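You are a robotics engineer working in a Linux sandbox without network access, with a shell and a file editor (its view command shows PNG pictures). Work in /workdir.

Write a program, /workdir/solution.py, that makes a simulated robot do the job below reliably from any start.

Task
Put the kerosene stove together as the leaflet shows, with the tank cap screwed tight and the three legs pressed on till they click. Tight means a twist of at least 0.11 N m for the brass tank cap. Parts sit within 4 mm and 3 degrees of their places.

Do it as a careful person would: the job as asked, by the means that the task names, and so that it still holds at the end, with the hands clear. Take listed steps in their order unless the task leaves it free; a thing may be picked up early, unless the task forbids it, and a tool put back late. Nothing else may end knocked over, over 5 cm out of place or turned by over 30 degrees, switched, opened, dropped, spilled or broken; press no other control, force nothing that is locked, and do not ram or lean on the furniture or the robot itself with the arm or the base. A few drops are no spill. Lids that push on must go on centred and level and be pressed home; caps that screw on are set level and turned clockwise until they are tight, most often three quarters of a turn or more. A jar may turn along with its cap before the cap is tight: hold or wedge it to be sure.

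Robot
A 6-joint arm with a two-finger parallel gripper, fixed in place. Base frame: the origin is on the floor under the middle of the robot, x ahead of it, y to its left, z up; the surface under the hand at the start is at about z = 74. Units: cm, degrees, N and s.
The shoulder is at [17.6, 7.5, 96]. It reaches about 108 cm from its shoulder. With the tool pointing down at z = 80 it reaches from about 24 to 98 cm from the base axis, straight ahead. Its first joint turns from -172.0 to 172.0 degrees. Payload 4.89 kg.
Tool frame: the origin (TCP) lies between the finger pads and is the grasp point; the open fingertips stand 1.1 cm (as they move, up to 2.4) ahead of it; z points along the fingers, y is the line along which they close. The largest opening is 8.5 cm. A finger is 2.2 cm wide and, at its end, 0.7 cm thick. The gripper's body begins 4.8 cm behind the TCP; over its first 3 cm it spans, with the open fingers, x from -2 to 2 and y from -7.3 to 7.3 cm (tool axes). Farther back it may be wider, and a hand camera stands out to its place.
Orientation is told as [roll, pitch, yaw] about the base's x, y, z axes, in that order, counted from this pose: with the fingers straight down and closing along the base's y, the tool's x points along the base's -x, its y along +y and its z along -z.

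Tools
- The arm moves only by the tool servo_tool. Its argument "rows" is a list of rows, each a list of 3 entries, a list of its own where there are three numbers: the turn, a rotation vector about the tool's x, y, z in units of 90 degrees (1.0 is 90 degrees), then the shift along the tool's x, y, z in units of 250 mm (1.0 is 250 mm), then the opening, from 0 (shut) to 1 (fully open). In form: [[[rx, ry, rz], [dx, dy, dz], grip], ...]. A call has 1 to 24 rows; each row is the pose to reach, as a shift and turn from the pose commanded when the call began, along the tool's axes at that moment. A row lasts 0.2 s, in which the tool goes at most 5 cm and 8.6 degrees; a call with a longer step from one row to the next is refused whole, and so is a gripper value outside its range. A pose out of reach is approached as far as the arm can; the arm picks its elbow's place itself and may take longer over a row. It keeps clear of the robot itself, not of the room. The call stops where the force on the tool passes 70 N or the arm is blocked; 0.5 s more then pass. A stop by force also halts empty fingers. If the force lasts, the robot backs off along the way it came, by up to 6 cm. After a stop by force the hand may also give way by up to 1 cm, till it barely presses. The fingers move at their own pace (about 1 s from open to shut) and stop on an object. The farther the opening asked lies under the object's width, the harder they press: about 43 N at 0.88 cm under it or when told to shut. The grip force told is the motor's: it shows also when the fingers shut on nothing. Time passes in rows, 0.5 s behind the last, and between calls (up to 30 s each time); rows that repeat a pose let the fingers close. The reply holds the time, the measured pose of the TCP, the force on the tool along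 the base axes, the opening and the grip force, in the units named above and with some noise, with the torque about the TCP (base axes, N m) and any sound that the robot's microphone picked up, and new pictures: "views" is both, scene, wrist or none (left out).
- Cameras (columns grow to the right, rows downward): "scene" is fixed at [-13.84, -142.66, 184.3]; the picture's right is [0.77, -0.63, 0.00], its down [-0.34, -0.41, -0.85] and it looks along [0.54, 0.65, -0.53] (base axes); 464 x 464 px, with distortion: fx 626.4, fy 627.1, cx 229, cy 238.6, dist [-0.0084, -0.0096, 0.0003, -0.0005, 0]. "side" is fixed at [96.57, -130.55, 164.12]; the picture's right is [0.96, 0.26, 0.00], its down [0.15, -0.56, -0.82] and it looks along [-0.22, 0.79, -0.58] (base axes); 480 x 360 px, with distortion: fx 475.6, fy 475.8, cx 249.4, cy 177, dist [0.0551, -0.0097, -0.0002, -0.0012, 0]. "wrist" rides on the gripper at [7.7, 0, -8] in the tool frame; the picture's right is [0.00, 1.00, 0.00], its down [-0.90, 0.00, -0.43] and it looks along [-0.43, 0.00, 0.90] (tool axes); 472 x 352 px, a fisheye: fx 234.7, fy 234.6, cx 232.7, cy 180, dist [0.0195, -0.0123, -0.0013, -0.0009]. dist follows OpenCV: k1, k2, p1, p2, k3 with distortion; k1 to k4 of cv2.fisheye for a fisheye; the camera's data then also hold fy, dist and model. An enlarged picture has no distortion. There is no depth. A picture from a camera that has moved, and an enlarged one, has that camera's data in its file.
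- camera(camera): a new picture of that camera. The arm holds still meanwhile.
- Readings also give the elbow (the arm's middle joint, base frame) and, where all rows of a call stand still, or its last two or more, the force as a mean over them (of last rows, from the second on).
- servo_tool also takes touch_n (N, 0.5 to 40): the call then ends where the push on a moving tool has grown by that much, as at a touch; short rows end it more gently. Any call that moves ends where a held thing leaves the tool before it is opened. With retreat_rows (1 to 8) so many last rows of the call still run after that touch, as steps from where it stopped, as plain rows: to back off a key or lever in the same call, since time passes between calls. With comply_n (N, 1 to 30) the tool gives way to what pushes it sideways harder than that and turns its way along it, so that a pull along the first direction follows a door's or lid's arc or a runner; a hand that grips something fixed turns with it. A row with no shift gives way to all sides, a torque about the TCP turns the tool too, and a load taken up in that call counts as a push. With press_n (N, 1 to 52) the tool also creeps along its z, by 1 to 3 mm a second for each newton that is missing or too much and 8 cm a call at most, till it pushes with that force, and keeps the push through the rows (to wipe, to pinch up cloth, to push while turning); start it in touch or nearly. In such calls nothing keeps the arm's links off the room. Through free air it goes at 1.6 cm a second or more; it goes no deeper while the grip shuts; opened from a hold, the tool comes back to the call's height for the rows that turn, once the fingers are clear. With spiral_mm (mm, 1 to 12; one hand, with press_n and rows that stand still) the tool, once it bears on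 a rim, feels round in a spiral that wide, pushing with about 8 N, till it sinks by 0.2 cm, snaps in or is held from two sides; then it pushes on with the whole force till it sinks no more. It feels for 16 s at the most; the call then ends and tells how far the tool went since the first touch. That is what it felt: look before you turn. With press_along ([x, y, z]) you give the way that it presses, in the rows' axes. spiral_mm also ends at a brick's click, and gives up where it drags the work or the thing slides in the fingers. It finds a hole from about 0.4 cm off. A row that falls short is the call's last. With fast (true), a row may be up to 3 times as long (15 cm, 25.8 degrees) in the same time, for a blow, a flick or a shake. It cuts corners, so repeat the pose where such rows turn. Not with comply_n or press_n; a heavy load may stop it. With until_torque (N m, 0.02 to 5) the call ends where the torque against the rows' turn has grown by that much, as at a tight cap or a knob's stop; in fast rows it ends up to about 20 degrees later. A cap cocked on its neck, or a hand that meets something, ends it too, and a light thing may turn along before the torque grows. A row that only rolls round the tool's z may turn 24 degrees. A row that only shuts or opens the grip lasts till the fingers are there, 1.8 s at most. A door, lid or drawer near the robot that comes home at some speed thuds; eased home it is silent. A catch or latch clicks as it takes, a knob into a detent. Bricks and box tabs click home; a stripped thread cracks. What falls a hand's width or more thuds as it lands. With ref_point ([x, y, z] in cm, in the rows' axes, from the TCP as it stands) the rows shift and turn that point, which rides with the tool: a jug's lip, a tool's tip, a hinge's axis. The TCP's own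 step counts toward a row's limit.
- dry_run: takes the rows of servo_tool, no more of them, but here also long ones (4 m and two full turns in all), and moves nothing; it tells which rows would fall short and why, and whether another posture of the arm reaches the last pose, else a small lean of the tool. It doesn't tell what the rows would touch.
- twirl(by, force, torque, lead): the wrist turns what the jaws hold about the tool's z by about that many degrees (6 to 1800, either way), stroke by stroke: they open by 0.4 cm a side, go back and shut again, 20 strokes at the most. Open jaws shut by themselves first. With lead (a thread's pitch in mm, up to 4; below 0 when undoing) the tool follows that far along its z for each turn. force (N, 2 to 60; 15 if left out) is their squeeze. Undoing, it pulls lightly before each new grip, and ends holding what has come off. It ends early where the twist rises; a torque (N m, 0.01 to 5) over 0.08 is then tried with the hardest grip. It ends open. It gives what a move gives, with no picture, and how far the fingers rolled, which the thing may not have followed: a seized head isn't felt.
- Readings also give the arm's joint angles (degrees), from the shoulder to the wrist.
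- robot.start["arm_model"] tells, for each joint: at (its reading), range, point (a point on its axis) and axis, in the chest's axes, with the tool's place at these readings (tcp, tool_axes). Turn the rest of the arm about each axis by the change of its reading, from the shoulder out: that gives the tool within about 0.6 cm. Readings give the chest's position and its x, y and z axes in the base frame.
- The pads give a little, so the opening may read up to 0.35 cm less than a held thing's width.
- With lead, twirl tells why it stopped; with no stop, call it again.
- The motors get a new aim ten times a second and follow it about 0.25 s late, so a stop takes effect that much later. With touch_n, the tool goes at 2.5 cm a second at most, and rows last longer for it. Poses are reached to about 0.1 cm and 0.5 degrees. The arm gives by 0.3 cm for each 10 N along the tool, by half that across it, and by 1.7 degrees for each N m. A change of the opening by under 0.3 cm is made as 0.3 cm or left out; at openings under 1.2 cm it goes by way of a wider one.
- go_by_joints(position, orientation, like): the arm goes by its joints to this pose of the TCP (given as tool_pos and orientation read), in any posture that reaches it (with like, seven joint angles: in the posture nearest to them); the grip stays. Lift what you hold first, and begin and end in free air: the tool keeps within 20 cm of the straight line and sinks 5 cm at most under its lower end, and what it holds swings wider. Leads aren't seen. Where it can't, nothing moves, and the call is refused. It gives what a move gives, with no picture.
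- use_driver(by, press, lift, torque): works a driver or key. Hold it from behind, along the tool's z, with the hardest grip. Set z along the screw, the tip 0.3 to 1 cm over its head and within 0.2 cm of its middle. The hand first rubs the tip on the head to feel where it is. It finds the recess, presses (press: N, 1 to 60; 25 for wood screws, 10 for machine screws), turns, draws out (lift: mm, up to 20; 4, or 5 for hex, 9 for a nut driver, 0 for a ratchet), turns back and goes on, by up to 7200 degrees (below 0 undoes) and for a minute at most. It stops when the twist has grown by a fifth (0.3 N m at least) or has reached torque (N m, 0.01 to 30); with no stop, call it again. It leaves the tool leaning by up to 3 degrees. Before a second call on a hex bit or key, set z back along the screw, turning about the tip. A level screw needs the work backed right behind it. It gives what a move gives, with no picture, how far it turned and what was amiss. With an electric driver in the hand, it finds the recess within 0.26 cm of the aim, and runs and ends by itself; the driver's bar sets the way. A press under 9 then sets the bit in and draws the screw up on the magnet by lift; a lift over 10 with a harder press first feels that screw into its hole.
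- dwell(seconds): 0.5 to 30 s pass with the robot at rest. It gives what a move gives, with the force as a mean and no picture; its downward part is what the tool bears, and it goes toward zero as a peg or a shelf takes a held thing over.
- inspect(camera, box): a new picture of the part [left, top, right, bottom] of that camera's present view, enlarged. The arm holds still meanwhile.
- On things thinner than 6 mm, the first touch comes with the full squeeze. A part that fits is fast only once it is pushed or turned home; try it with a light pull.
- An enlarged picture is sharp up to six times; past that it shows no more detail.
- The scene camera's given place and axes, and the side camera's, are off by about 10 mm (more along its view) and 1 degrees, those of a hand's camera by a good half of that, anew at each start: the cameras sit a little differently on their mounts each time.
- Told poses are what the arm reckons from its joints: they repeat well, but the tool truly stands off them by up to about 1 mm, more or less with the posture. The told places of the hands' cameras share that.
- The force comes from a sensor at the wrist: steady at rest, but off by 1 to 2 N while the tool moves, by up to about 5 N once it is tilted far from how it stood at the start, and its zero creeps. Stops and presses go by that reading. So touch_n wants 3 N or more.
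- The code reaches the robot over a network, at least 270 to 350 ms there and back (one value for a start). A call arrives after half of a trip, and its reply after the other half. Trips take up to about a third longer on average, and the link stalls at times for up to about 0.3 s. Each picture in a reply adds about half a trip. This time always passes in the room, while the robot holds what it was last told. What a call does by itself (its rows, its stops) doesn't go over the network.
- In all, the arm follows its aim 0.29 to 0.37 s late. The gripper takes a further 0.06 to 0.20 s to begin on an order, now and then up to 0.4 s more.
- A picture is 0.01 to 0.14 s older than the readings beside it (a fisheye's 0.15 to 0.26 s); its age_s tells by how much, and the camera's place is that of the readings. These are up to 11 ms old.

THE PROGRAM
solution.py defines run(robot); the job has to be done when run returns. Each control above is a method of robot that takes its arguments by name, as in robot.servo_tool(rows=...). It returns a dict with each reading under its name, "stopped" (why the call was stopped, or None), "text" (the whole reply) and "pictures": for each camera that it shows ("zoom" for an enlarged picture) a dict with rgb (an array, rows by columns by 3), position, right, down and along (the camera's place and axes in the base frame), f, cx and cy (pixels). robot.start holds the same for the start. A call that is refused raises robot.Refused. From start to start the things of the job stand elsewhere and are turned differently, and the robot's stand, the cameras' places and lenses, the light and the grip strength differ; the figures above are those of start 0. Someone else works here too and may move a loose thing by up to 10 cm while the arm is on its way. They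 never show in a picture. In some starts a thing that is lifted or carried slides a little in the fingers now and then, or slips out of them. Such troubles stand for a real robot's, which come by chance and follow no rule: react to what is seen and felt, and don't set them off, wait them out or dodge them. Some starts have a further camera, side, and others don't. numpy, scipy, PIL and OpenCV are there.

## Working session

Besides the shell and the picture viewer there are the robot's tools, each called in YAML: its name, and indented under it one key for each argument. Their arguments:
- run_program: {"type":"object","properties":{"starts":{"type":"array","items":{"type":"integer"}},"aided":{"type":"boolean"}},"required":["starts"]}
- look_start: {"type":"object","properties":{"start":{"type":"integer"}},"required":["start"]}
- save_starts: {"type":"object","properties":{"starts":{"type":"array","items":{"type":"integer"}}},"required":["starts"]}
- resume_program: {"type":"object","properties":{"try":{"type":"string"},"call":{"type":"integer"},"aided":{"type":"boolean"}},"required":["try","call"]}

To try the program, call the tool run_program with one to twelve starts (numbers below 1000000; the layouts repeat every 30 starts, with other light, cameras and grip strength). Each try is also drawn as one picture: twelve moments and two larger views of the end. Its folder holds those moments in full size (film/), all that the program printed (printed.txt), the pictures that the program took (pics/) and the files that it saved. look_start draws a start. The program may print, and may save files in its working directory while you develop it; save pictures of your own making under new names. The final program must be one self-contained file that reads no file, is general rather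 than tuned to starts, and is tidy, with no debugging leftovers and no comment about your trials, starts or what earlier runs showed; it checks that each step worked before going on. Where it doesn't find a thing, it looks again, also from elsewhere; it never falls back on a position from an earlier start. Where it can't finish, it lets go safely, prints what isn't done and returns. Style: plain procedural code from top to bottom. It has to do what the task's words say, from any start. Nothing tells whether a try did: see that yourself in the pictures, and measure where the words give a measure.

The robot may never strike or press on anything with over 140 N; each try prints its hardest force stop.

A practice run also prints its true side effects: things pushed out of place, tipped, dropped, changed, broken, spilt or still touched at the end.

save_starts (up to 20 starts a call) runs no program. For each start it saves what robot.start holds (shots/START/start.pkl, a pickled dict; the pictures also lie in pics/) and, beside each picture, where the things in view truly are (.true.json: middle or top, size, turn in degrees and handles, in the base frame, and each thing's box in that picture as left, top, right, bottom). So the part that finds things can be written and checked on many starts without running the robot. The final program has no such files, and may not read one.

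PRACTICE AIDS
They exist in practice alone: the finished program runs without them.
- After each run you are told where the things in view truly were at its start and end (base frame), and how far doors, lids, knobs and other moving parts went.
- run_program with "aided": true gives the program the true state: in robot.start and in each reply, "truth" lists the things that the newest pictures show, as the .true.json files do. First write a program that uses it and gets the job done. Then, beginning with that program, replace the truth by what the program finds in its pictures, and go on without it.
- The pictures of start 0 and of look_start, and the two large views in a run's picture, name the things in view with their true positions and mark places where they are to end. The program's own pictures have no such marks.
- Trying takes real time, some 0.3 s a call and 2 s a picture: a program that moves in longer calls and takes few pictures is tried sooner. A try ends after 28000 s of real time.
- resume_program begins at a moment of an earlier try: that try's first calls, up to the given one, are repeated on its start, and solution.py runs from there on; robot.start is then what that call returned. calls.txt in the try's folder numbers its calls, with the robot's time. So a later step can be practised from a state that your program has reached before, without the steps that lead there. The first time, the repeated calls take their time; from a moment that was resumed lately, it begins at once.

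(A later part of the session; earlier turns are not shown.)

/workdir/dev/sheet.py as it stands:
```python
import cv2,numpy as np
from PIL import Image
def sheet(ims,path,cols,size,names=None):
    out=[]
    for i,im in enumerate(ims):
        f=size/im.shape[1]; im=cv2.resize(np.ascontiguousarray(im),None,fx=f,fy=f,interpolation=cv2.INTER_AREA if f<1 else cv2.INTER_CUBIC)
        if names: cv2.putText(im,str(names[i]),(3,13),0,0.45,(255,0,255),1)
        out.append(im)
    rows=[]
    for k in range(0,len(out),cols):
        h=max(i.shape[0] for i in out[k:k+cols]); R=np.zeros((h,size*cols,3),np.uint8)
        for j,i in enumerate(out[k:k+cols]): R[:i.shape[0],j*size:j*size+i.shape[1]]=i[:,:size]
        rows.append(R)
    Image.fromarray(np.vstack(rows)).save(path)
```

View /workdir/dev/t1.png

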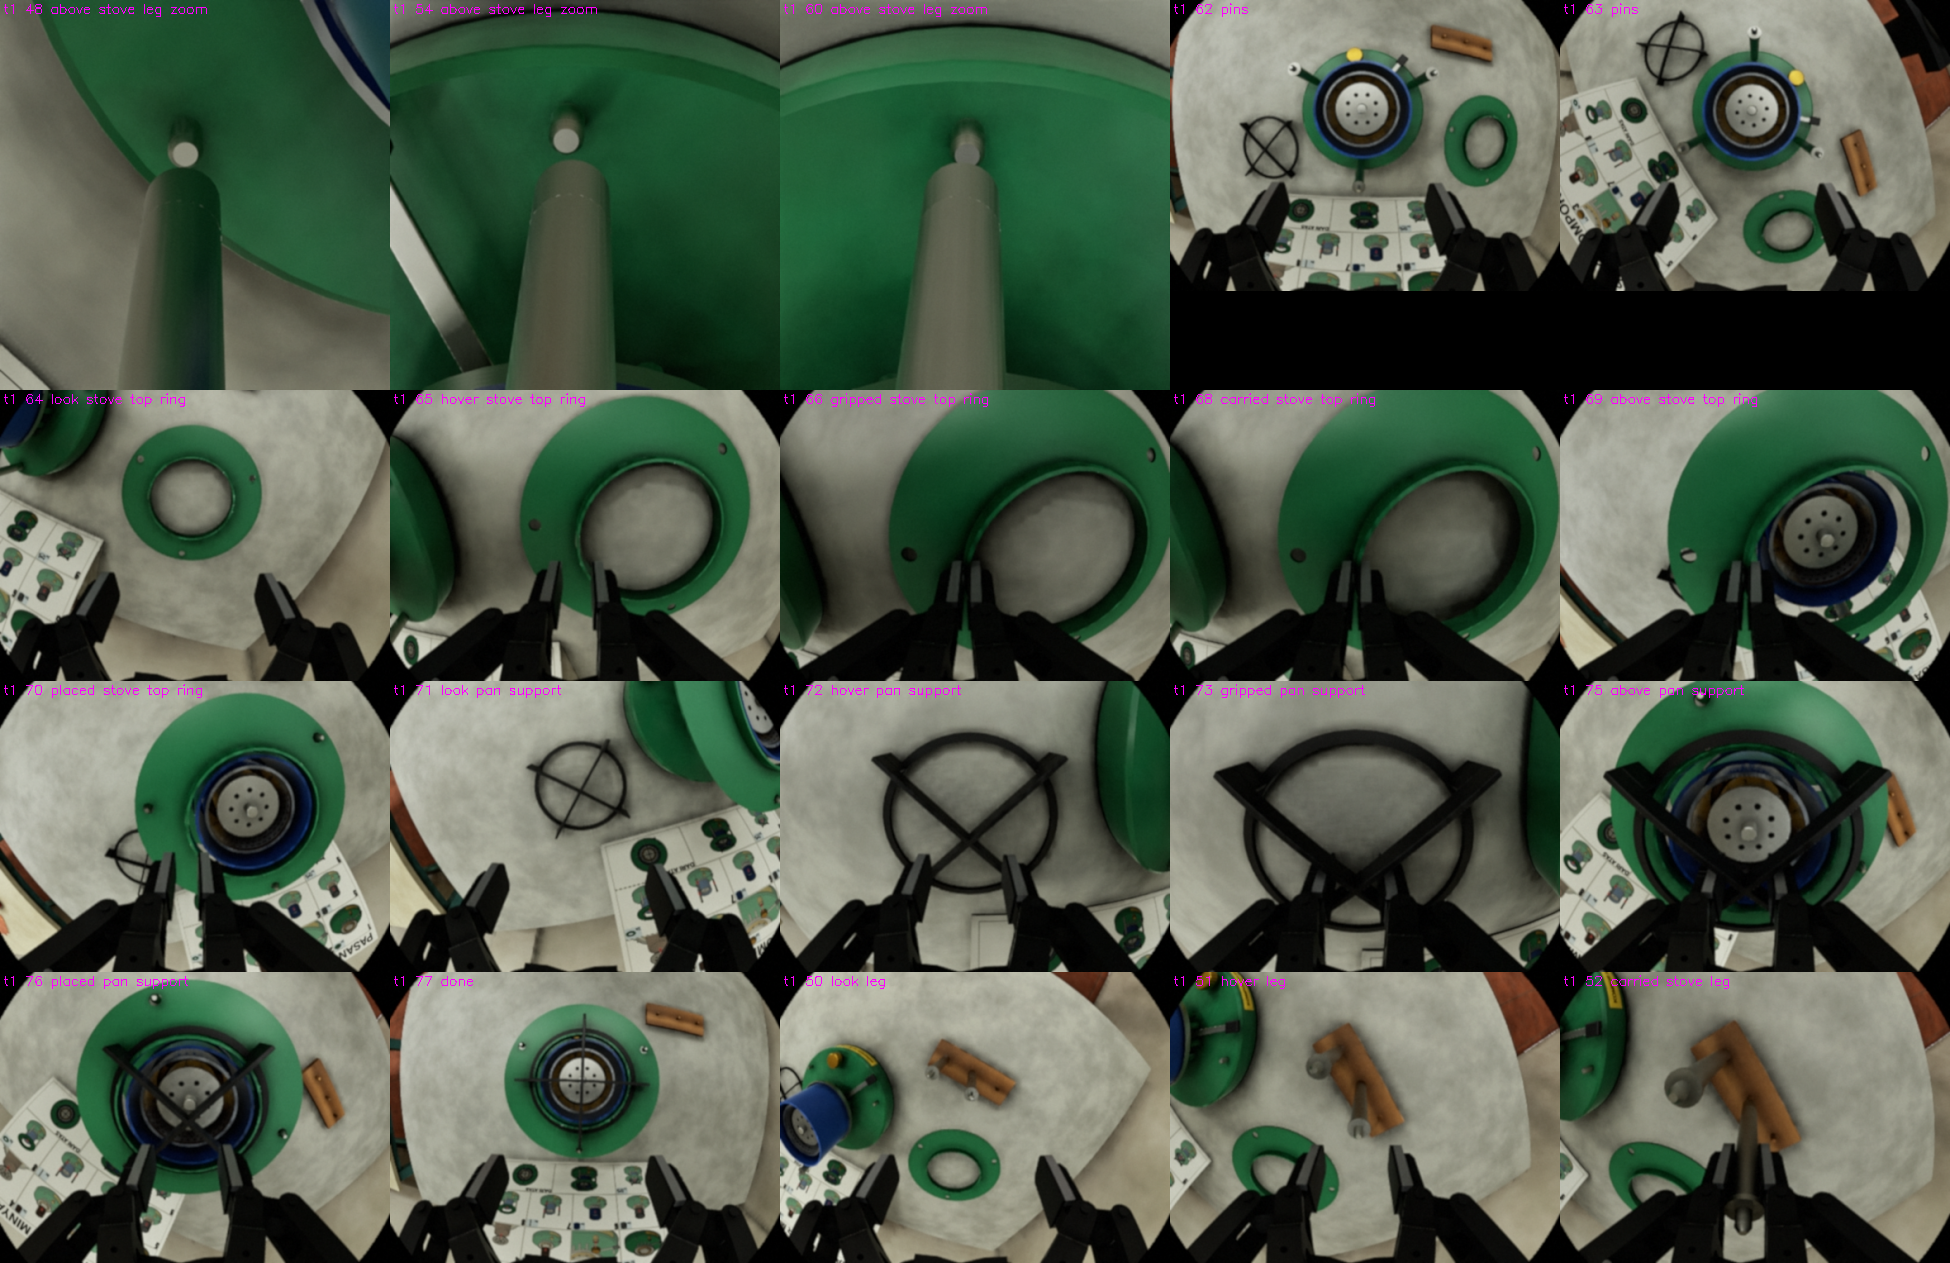

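View /workdir/dev/t.png

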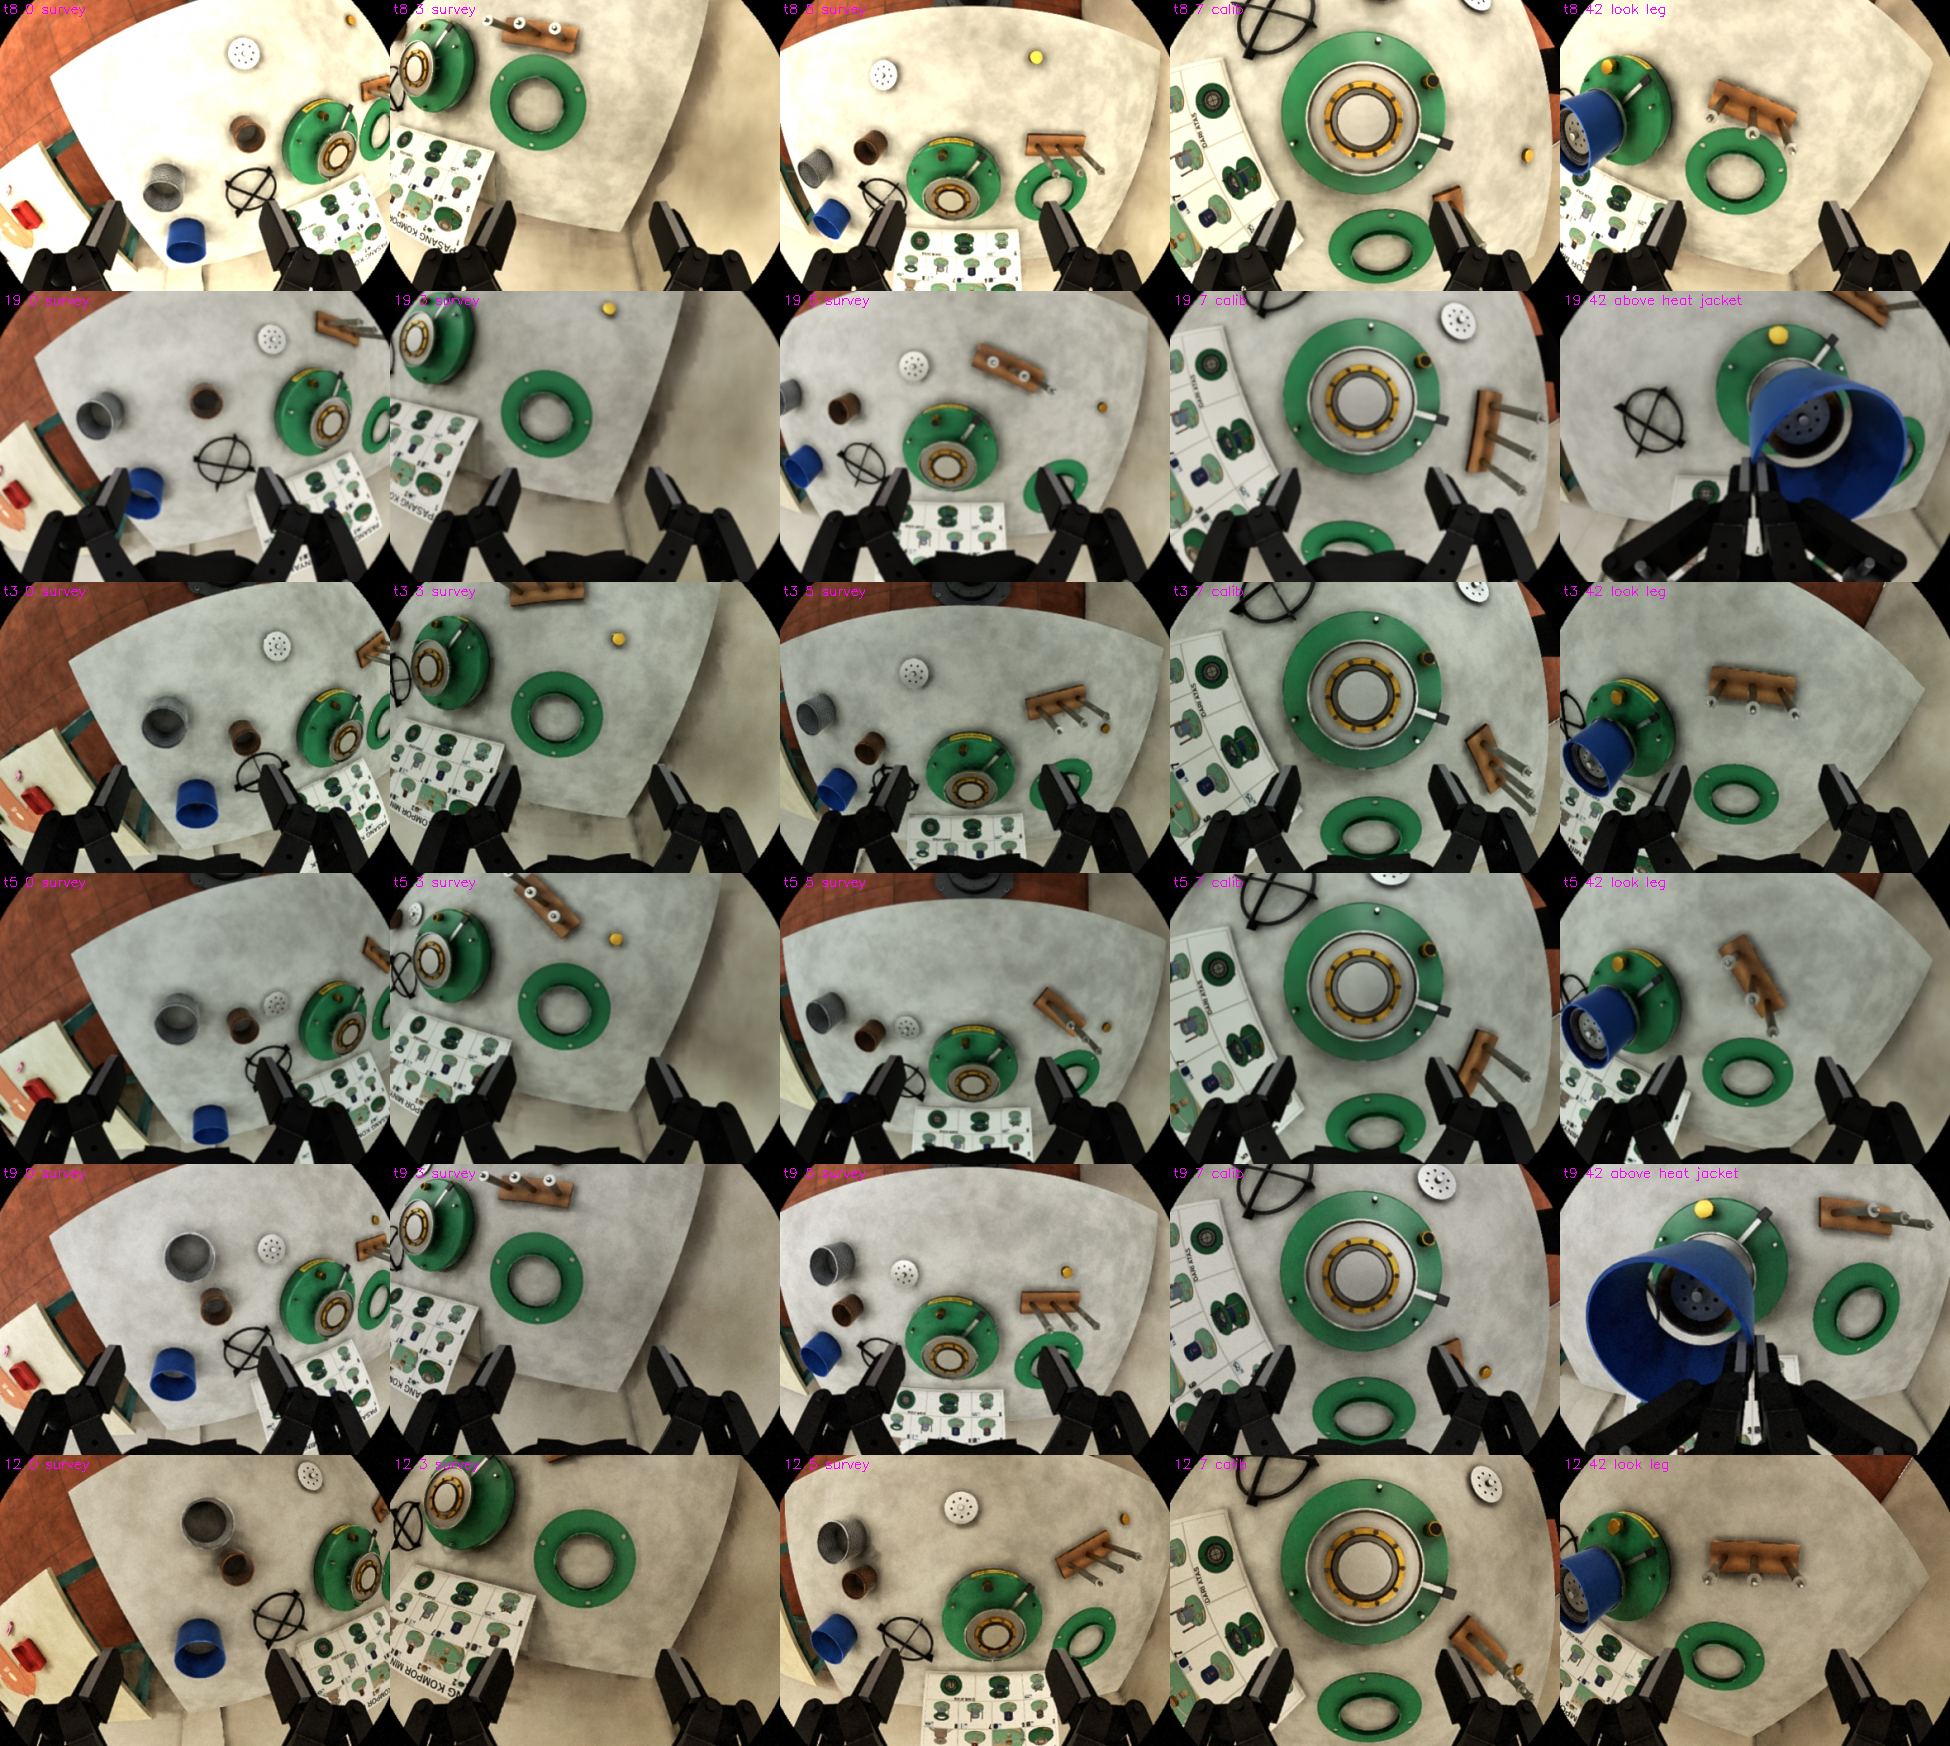

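```bash
cd /workdir; python3 - <<'E'
import pickle
L=pickle.load(open('runs/018_start1/log.pkl','rb'))
c=L[47]['cam']; print({k:v for k,v in c.items() if k!='rgb'}); print(L[47]['pos'],L[47]['axes'])
c=L[48]['cam']; print({k:v for k,v in c.items() if k!='rgb'})
for t in L[47]['truth']+L[44]['truth']: print(t)
E
cat > dev/v.py <<'E'
import cv2
import numpy as np
from types import SimpleNamespace as NS
from scipy import ndimage
from scipy.spatial.transform import Rotation

UP = np.array([0.0, 0.0, 1.0])
TABLE = 74.0
S = NS(things={}, mount=np.zeros(6), held=None)


def rot(vector):
    return Rotation.from_rotvec(vector, degrees=True).as_matrix()


def rotvec(matrix):
    return Rotation.from_matrix(matrix).as_rotvec(degrees=True)


def spin(angle):
    return rot([0, 0, angle])


def heading(angle):
    return spin(angle)[:, 0]


def wrap(angle, period=360):
    return (angle + period / 2) % period - period / 2


def around(radius, angles):
    return [tuple(radius * heading(a)[:2]) for a in angles]


def circle(radius, z, x=0, y=0):
    count = int(np.clip(16 * radius, 14, 120))
    angles = (np.arange(count) + 0.5) * 2 * np.pi / count
    outward = np.c_[np.cos(angles), np.sin(angles), np.zeros(count)]
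    return [x, y, z] + radius * outward, outward


def shape(tubes=(), marks=(), boxes=(), **facts):
    edges = []; ids = []
    tubes = np.array([(*t, 0, 0)[:6] for t in tubes]).reshape(-1, 6)
    for inner, outer, low, high, x, y in tubes:
        for radius, side in ((outer, 1), (inner, -1))[:1 + int(inner > 0)]:
            for z, face in ((low, -1), (high, 1)):
                points, out = circle(radius, z, x, y)
                edges.append((points, np.cross(UP, out), side * out, face * UP)); ids.append(f't r{radius} z{z}')
    for mark in marks:
        points, out = circle(*mark)
        edges.append((points, np.cross(UP, out), UP, -UP)); ids.append(f'm r{mark[0]} z{mark[1]}')
    for middle, half in boxes:
        for i in range(3):
            along, a, b = np.roll(np.diag(half), i, 0)
            steps = np.linspace(-0.95, 0.95, int(5 * along.sum()) + 1)[:, None]
            for p, q in ((a, b), (a, -b), (-a, b), (-a, -b)):
                edges.append((middle + p + q + steps * along, along / along.sum(), p, q)); ids.append(f'b {i} {half} {np.sign((p+q)[2])}')
    ids = np.concatenate([[i] * len(e[0]) for i, e in zip(ids, edges)])
    return NS(tubes=tubes, boxes=boxes, edges=np.hstack([np.broadcast_arrays(*e) for e in edges]), ids=ids, **facts)


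STUDS = around(10.8, (0, 120, 240))
NECK = around(10.4, [190])[0]
SHAPES = {
    'tank': shape(
        [(0, 12.5, 0, 4.5), (0, 6.8, 9.2, 10.2), (0, 1.05, 5, 7.6, *NECK)],
        [(4.55, 10.2), (3.9, 10.2), (2.97, 10.2), (0.81, 7.6, *NECK)] + [(0.28, 6.55, *p) for p in STUDS]
        + [(0.3, 10.44, *p) for p in around(4.2, range(18, 360, 36))], period=360),
    'cap': shape([(0, 1.44, 0, 1.4)], period=0),
    'narrow sleeve': shape([(3.28, 3.6, 0, 6.6)], period=0),
    'spreader': shape([(0, 3.7, 0.6, 0.8), (0, 0.73, 0.8, 2.2)], [(0.27, 0.8, *p) for p in around(2.13, range(0, 360, 45))], period=45),
    'wide sleeve': shape([(4.78, 5.1, 0, 8.2)], period=0),
    'jacket': shape([(5.98, 6.3, 0, 9.8)], period=0),
    'board': shape(boxes=[([0, 0, 0.7], [8.5, 3, 0.7])], period=180),
    'leg': shape([(0, 0.68, 0, 12.9), (0, 0.95, 12.9, 13.2), (0, 0.4, 13.2, 14.2)], period=0),
    'top ring': shape([(6.78, 12.25, 0, 0.3), (6.78, 7.03, 0.3, 1.7)], [(0.565, 0.15, *p) for p in STUDS], period=120),
    'pan support': shape([(7.25, 8.0, 0, 0.55)], boxes=[([0, 0, 1.85], [9.4, 0.25, 1.35]), ([0, 0, 1.85], [0.25, 9.4, 1.35])], period=90),
}


def make_view(picture, hand_pos, hand_axes, opening):
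    u, _, v = np.linalg.svd(np.array([picture['right'], picture['down'], picture['along']]).T)
    rgb = picture['rgb'].astype(np.float32)
    return NS(rgb=rgb, smooth=cv2.GaussianBlur(rgb, (0, 0), 0.7), place=np.array(picture['position'], float), axes=u @ v,
              focal=np.array([picture['f'], picture.get('fy', picture['f'])]), middle=np.array([picture['cx'], picture['cy']]),
              fisheye=picture['dist'] if picture.get('model') == 'fisheye' else None,
              hand_pos=hand_pos, hand_axes=hand_axes, opening=opening)


def eye_of(view):
    return view.place + view.axes @ S.mount[:3]


def project(view, points):
    q = (points - eye_of(view)) @ (view.axes @ rot(S.mount[3:]))
    if view.fisheye is None:
        scale = 1 / np.maximum(q[..., 2], 0.5)
    else:
        off_axis = np.hypot(q[..., 0], q[..., 1]) + 1e-9
        angle = np.minimum(np.arctan2(off_axis, q[..., 2]), 1.3)
        scale = angle * np.polyval([*view.fisheye[::-1], 1], angle ** 2) / off_axis
    return q[..., :2] * scale[..., None] * view.focal + view.middle


def sample(image, pixels):
    return cv2.remap(image, pixels.astype(np.float32), None, cv2.INTER_LINEAR)


def fingertip(opening):
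    return 2.43 - 1.29 * (opening / 8.5) ** 2


def cover(mask, view, points):
    hull = cv2.convexHull(np.clip(project(view, points), -3000, 3000).round().astype(np.int32))
    cv2.fillConvexPoly(mask, hull, 0)


def clear_mask(view):
    mask = np.ones(view.rgb.shape[:2], np.uint8)
    if view.fisheye is not None:
        rows, columns = np.indices(mask.shape)
        mask[np.hypot(columns - view.middle[0], rows - view.middle[1]) > 1.03 * view.focal[0]] = 0
    half, tip = view.opening / 2, fingertip(view.opening)
    for side in (1, -1):
        for depth, corners in ((1.15, [(half, tip), (half + 0.8, tip), (half, tip - 4), (half + 1.5, tip - 4)]),
                               (1.5, [(half + 0.4, tip - 3.6), (half + 2.6, tip - 3.4), (7.3, -5), (7.3, -9), (half / 3 + 0.6, -7)]),
                               (3.6, [(0, -7), (5, -7), (0, -10), (5, -10)])):
            points = np.array([(x, side * y, z) for y, z in corners for x in (-depth, depth)])
            cover(mask, view, view.hand_pos + points @ view.hand_axes.T)
    return cv2.erode(mask, np.ones((5, 5), np.uint8), borderValue=0)


def hidden(points, eye, thing, margin):
    start, end = (points - thing.pos) @ thing.axes, (eye - thing.pos) @ thing.axes
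    ray = (end - start)[:, None]
    inner, outer, low, high = thing.shape.tubes[:, :4].T
    flat = start[:, None, :2] - thing.shape.tubes[:, 4:]
    ends = (np.array([low - margin, high + margin])[:, None] - start[:, 2:]) / (ray[..., 2] + 1e-9)
    first, last = np.clip(np.sort(ends, 0), 0, 1)
    nearest = np.clip(-(flat * ray[..., :2]).sum(2) / ((ray[..., :2] ** 2).sum(2) + 1e-9), first, last)
    radii = np.linalg.norm(flat + np.array([nearest, first, last])[..., None] * ray[..., :2], axis=3)
    return ((last > first) & (radii[0] < outer + margin) & (radii.max(0) > inner - margin)).any(1)


def outline(thing, view, mask):
    eye = eye_of(view)
    local_eye = (eye - thing.pos) @ thing.axes
    points, tangents, face, other_face = thing.shape.edges
    sight = local_eye - points
    keep = (face * sight).sum(1) * (other_face * sight).sum(1) < 0
    points, tangents = [points[keep]], [tangents[keep]]; ids = [thing.shape.ids[keep]]
    for _, outer, low, high, x, y in thing.shape.tubes:
        dx, dy = local_eye[:2] - (x, y)
        if np.hypot(dx, dy) > 1.05 * outer and high - low > 0.9:
            heights = np.arange(low + 0.2, high - 0.1, 0.3)[:, None]
            for side in (1, -1):
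                angle = np.arctan2(dy, dx) + side * np.arccos(outer / np.hypot(dx, dy))
                points.append([x + outer * np.cos(angle), y + outer * np.sin(angle), 0] + heights * UP)
                tangents.append(np.ones_like(heights) * UP); ids.append([f's r{outer}'] * len(heights))
    points, tangents = thing.pos + np.vstack(points) @ thing.axes.T, np.vstack(tangents) @ thing.axes.T
    keep = (sample(mask, project(view, points)[None])[0] > 0) & ~hidden(points, eye, thing, -0.03)
    for other in S.things.values():
        if other.name != thing.name:
            keep &= ~hidden(points, eye, other, 0.1)
    S.ids = np.concatenate(ids)[keep]
    return points[keep], tangents[keep]


OFFSETS = np.arange(-20, 20.1, 0.5)


def evidence(thing, view, mask):
    points, tangents = outline(thing, view, mask)
    if not len(points):
        return points, points, np.zeros((0, len(OFFSETS))), np.zeros((0, len(OFFSETS)))
    pixels = project(view, points)
    along = project(view, points + 0.01 * tangents) - pixels
    along /= np.linalg.norm(along, axis=1, keepdims=True) + 1e-12
    across = along[:, ::-1] * [1, -1]
    pull = np.stack([((project(view, points + 0.01 * e) - pixels) * across).sum(1) * 100 for e in np.eye(3)], 1)
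    line = pixels[:, None] + OFFSETS[:, None] * across[:, None]
    step, drift = (sum(sample(view.smooth, line + d[:, None] + k * e[:, None]) - sample(view.smooth, line - d[:, None] + k * e[:, None]) for k in (-0.7, 0.7)) / 2
                   for d, e in ((0.75 * across, along), (0.75 * along, across)))
    step, drift = np.linalg.norm(step, axis=2), np.linalg.norm(drift, axis=2)
    contrast = step / (sample(view.smooth, line).mean(2) + 40)
    before, after = np.roll(step, 1, 1), np.roll(step, -1, 1)
    peak = (step > before) & (step >= after) & (sample(mask, line) > 0)
    strength = peak * contrast ** 2 / (contrast ** 2 + 0.12 ** 2) * (step ** 2 / (step ** 2 + drift ** 2 + 1e-6)) ** 3
    strength[:, [0, -1]] = 0
    where = OFFSETS + peak * 0.25 * (before - after) / np.minimum(before + after - 2 * step, -1e-6)
    return points, pull, strength, where


def blurred(table, width):
    return ndimage.correlate1d(table, np.exp(-0.5 * (OFFSETS[np.abs(OFFSETS) < 3 * width] / width) ** 2), axis=1, mode='constant')


def fit(thing, views, spread, pivot=None, frame=np.eye(3), mount_spread=np.zeros(6), starts=120):
    spread = np.r_[spread, mount_spread].astype(float)
    pos, axes, mount = thing.pos, thing.axes, S.mount
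    pivot = pos if pivot is None else pivot
    best = np.zeros(12)
    for scatter, widths in ((1, (3, 3, 2, 2, 1.4, 1.4, 1, 1)), (0.2, (2, 1.4, 1.4, 1, 1, 0.8, 0.8)), (0, (0.8, 0.8, 0.8, 0.8))):
        rows = []
        for view in views:
            points, pull, strength, where = evidence(thing, view, clear_mask(view))
            slopes = np.c_[pull @ frame, np.radians(np.cross(points - pivot, pull)) @ frame,
                           -pull @ view.axes, -np.radians(np.cross(points - eye_of(view), pull)) @ view.axes]
            rows.append((slopes * spread, strength, where))
        slopes, strength, where = (np.vstack(r) for r in zip(*rows))
        if len(slopes) < 12:
            return 0.0
        guesses = best + scatter * np.random.default_rng(0).normal(size=(starts if scatter else 1, 12)) * (spread > 0)
        guesses[0] = best
        index = np.arange(len(slopes))
        products = (slopes[:, :, None] * slopes[:, None]).reshape(-1, 144)
        for width in widths:
            mass, moment = blurred(strength, width), blurred(strength * where, width)
            moved = (guesses - best) @ slopes.T
            cell = np.clip(np.round((moved - OFFSETS[0]) * 2).astype(int), 0, len(OFFSETS) - 1)
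            near = mass[index, cell] * (np.abs(moved) < OFFSETS[-1])
            weight = near / (near + 0.3) / width ** 2
            target = moment[index, cell] / (mass[index, cell] + 1e-9) + slopes @ best
            scores = np.minimum(near, 1).sum(1) - (guesses ** 2).sum(1)
            guesses = np.linalg.solve((weight @ products).reshape(-1, 12, 12) + np.eye(12), ((weight * target) @ slopes)[..., None])[..., 0]
        winner = np.argmax(scores)
        best = guesses[winner]
        change = best * spread
        turn = rot(frame @ change[3:6])
        thing.pos, thing.axes = pivot + turn @ (pos - pivot) + frame @ change[:3], turn @ axes
        S.mount = mount + change[6:]
    thing.seen = len(slopes)
    return float(np.minimum(near[winner], 1).mean())


def new_thing(name, pos, yaw=0.0):
    return NS(name=name, shape=SHAPES[name.rstrip(' 123')], pos=np.array(pos, float), axes=spin(yaw))


def yaw_of(axes):
    return np.degrees(np.arctan2(axes[1, 0] - axes[0, 1], axes[0, 0] + axes[1, 1]))
E
cat > dev/tv.py <<'E'
import pickle,sys,time
sys.path.insert(0,'/workdir/dev')
from v import *
from sheet import sheet
np.set_printoptions(suppress=True,legacy='1.25',precision=2,linewidth=200)
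RUNS=['018_start%d'%k for k in (0,1,3,5,8,9,12,19)]+['017_start2']
NAME={'stove tank':'tank','brass tank cap':'cap','narrow flame sleeve':'narrow sleeve','flame spreader':'spreader','wide flame sleeve':'wide sleeve','heat jacket':'jacket','peg board':'board','stove leg':'leg','stove top ring':'top ring','pan support':'pan support'}
def load(r):
    L=pickle.load(open(f'/workdir/runs/{r}/log.pkl','rb'))
    for l in L: l['v']=make_view(l['cam'],l['pos'],l['axes'],l['opening'])
    return L
def true_things(l):
    out={};k=0
    for t in l['truth']:
        if t['name'] not in NAME: continue
        n=NAME[t['name']]
        if n=='leg': k+=1; n=f'leg {k}'
        o=new_thing(n,np.r_[t['centre'][:2],t['centre'][2]-t['size'][2]/2],t['yaw']+(90 if n in('tank','top ring') else 0)); o.t=t
        if n=='tank': o.pos[2]=74
        out[n]=o
    return out
def draw(view,things,s=2,box=None,mask=True):
    im=cv2.resize(view.rgb.astype(np.uint8),None,fx=s,fy=s,interpolation=cv2.INTER_CUBIC); m=clear_mask(view); U=[]
    if mask:
        for c in cv2.findContours(cv2.resize(m,None,fx=s,fy=s,interpolation=0),cv2.RETR_LIST,cv2.CHAIN_APPROX_NONE)[0]: cv2.polylines(im,[c],True,(0,255,255),1)
    for t in things:
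        for u in project(view,outline(t,view,m)[0]):
            u=(u+.5)*s-.5; U.append(u); cv2.circle(im,(int(round(u[0]*16)),int(round(u[1]*16))),16,(255,0,255),-1,cv2.LINE_AA,4)
    if box and U:
        U=np.array(U); c=(U.min(0)+U.max(0))/2; h=(U.max(0)-U.min(0)).max()/2+box*s
        im=cv2.getRectSubPix(im,(int(2*h),int(2*h)),(float(round(c[0])),float(round(c[1]))))
    return im
def calibrate(L):
    S.mount=np.zeros(6); S.things={}
    t=true_things(L[6])['tank']; tr=true_things(L[6])['tank']
    vs=[l['v'] for l in L if l['tag']=='calib']
    a=fit(t,vs,[.5,.5,0,0,0,2],mount_spread=[.5,.5,.8,.6,.6,.6])
    b=fit(t,vs,[.5,.5,0,0,0,2],mount_spread=[.5,.5,.8,.6,.6,.6])
    return t,tr,a,b
if __name__=='__main__':
    for r in RUNS:
        L=load(r); t0=time.time(); t,tr,a,b=calibrate(L)
        print(r,round(a,2),round(b,2),S.mount,t.pos-tr.pos,round(yaw_of(t.axes)-yaw_of(tr.axes),2),round(time.time()-t0,1))
        if r==sys.argv[1]: sheet([draw(L[i]['v'],[t],3,10) for i in range(5,11)],'/workdir/dev/t.png',3,660)
E
python3 dev/tv.py 018_start1
```

```text
{'position': array([ 75.91,  -6.39, 102.58]), 'right': array([-7.415e-01,  6.709e-01, -7.000e-04]), 'down': array([0.605 , 0.6692, 0.4315]), 'along': array([ 0.2899,  0.3196, -0.9022]), 'f': 234.7, 'cx': 232.7, 'cy': 180.0, 'fy': 234.6, 'dist': array([ 0.0195, -0.0123, -0.0013, -0.0009]), 'model': 'fisheye', 'age_s': 0.205}
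[81.   -0.6  94.64] [[-6.70425598e-01 -7.41975841e-01  1.17011460e-03]
 [-7.41974711e-01  6.70426619e-01  1.29499148e-03]
 [-1.74532837e-03  1.08420217e-19 -9.99998477e-01]]
{'position': array([ 75.91,  -6.39, 102.59]), 'right': array([-7.415e-01,  6.709e-01, -7.000e-04]), 'down': array([0.605 , 0.6692, 0.4315]), 'along': array([ 0.2899,  0.3196, -0.9022]), 'f': 1214.7, 'cx': 234.1, 'cy': 350.0, 'age_s': 0.203}
{'name': 'stove tank', 'centre': [70.1, -0.4, 79.1], 'size': [25.0, 25.0, 10.2], 'yaw': -92.0, 'tilt': 0, 'foot_top_z': [74.0, 84.2]}
{'name': 'narrow flame sleeve', 'centre': [70.1, -0.3, 86.7], 'size': [7.2, 7.2, 6.6], 'yaw': -27.0, 'tilt': 0, 'foot_top_z': [83.4, 90.0]}
{'name': 'wide flame sleeve', 'centre': [70.2, -0.4, 87.5], 'size': [10.2, 10.2, 8.2], 'yaw': -174.0, 'tilt': 0, 'foot_top_z': [83.4, 91.6]}
{'name': 'heat jacket', 'centre': [70.2, -0.3, 88.3], 'size': [12.6, 12.6, 9.8], 'yaw': -158.0, 'tilt': 0, 'foot_top_z': [83.4, 93.2]}
{'name': 'flame spreader', 'centre': [70.1, -0.4, 90.5], 'size': [7.4, 7.4, 2.2], 'yaw': -22.0, 'tilt': 0, 'foot_top_z': [89.4, 91.6]}
{'name': 'stove top ring', 'centre': [77.2, 31.3, 74.8], 'size': [24.4, 24.4, 1.7], 'yaw': -76.0, 'tilt': 0, 'foot_top_z': [74.0, 75.7]}
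{'name': 'pan support', 'centre': [79.0, -23.5, 75.6], 'size': [18.8, 18.8, 3.2], 'yaw': -45.0, 'tilt': 0, 'foot_top_z': [74.0, 77.2]}
{'name': 'brass tank cap', 'centre': [59.8, -1.9, 81.2], 'size': [2.9, 2.9, 1.5], 'yaw': 49.0, 'tilt': 0, 'foot_top_z': [80.4, 81.9]}
{'name': 'stove leg', 'centre': [80.9, -0.8, 90.8], 'size': [1.9, 1.9, 14.4], 'yaw': -102.0, 'tilt': 0, 'foot_top_z': [83.6, 98.0]}
{'name': 'stove leg', 'centre': [52.6, 24.0, 82.6], 'size': [1.9, 1.9, 14.4], 'yaw': -93.0, 'tilt': 0, 'foot_top_z': [75.4, 89.8]}
{'name': 'stove leg', 'centre': [52.3, 18.2, 82.6], 'size': [1.9, 1.9, 14.4], 'yaw': -93.0, 'tilt': 0, 'foot_top_z': [75.4, 89.8]}
{'name': 'stove leaflet', 'centre': [100.6, -2.5, 87.3], 'size': [42.0, 19.3, 26.5], 'yaw': -91.0, 'tilt': 0, 'foot_top_z': [74.0, 100.5]}
{'name': 'peg board', 'centre': [52.6, 24.0, 75.4], 'size': [17.0, 6.0, 2.8], 'yaw': -93.0, 'tilt': 0, 'foot_top_z': [74.0, 76.8]}
{'name': 'stove tank', 'centre': [70.1, -0.4, 79.1], 'size': [25.0, 25.0, 10.2], 'yaw': -92.0, 'tilt': 0, 'foot_top_z': [74.0, 84.2]}
{'name': 'narrow flame sleeve', 'centre': [70.1, -0.3, 86.7], 'size': [7.2, 7.2, 6.6], 'yaw': -27.0, 'tilt': 0, 'foot_top_z': [83.4, 90.0]}
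{'name': 'wide flame sleeve', 'centre': [70.2, -0.4, 87.5], 'size': [10.2, 10.2, 8.2], 'yaw': -174.0, 'tilt': 0, 'foot_top_z': [83.4, 91.6]}
{'name': 'heat jacket', 'centre': [70.2, -0.3, 88.3], 'size': [12.6, 12.6, 9.8], 'yaw': -158.0, 'tilt': 0, 'foot_top_z': [83.4, 93.2]}
{'name': 'flame spreader', 'centre': [70.1, -0.4, 90.5], 'size': [7.4, 7.4, 2.2], 'yaw': -22.0, 'tilt': 0, 'foot_top_z': [89.4, 91.6]}
{'name': 'stove top ring', 'centre': [77.2, 31.3, 74.8], 'size': [24.4, 24.4, 1.7], 'yaw': -76.0, 'tilt': 0, 'foot_top_z': [74.0, 75.7]}
{'name': 'pan support', 'centre': [79.0, -23.5, 75.6], 'size': [18.8, 18.8, 3.2], 'yaw': -45.0, 'tilt': 0, 'foot_top_z': [74.0, 77.2]}
{'name': 'brass tank cap', 'centre': [59.8, -1.9, 81.2], 'size': [2.9, 2.9, 1.5], 'yaw': 49.0, 'tilt': 0, 'foot_top_z': [80.4, 81.9]}
{'name': 'stove leg', 'centre': [52.9, 29.8, 82.6], 'size': [1.9, 1.9, 14.4], 'yaw': -93.0, 'tilt': 0, 'foot_top_z': [75.4, 89.8]}
{'name': 'stove leg', 'centre': [52.6, 24.0, 82.6], 'size': [1.9, 1.9, 14.4], 'yaw': -93.0, 'tilt': 0, 'foot_top_z': [75.4, 89.8]}
{'name': 'stove leg', 'centre': [52.2, 18.2, 82.6], 'size': [1.9, 1.9, 14.4], 'yaw': -93.0, 'tilt': 0, 'foot_top_z': [75.4, 89.8]}
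{'name': 'peg board', 'centre': [52.6, 24.0, 75.4], 'size': [17.0, 6.0, 2.8], 'yaw': -93.0, 'tilt': 0, 'foot_top_z': [74.0, 76.8]}
018_start0 0.68 0.68 [-0.9   0.04 -0.78  0.14  0.26 -0.02] [ 0.03 -0.05  0.  ] 0.63 1.0
018_start1 0.62 0.62 [ 0.39  0.15  0.39 -0.83 -0.01 -0.68] [-0.    0.08  0.  ] 0.53 0.9
018_start3 0.67 0.67 [-0.23  0.09 -0.45 -0.4   0.52 -0.02] [0.17 0.07 0.  ] -0.18 0.9
018_start5 0.67 0.67 [ 0.19  0.25 -0.31  0.43 -0.29 -0.85] [ 0.05 -0.02  0.  ] 0.62 0.9
018_start8 0.7 0.7 [-0.07 -0.72  0.34  0.39  0.25 -0.67] [-0.05 -0.07  0.  ] 0.39 0.9
018_start9 0.69 0.69 [-0.09  0.34  0.03  0.21  0.74 -1.05] [0.08 0.04 0.  ] 0.69 0.8
018_start12 0.69 0.69 [-0.05 -0.27  1.09 -0.32 -0.31 -0.22] [-0.01  0.07  0.  ] -0.18 0.8
018_start19 0.61 0.6 [-0.16  0.36 -0.88 -0.79  0.83 -0.51] [-0.04 -0.01  0.  ] 0.83 0.8
017_start2 0.65 0.65 [-0.16  0.07 -1.69 -0.23 -0.23 -0.45] [-0.07  0.1   0.  ] 0.45 0.8
```

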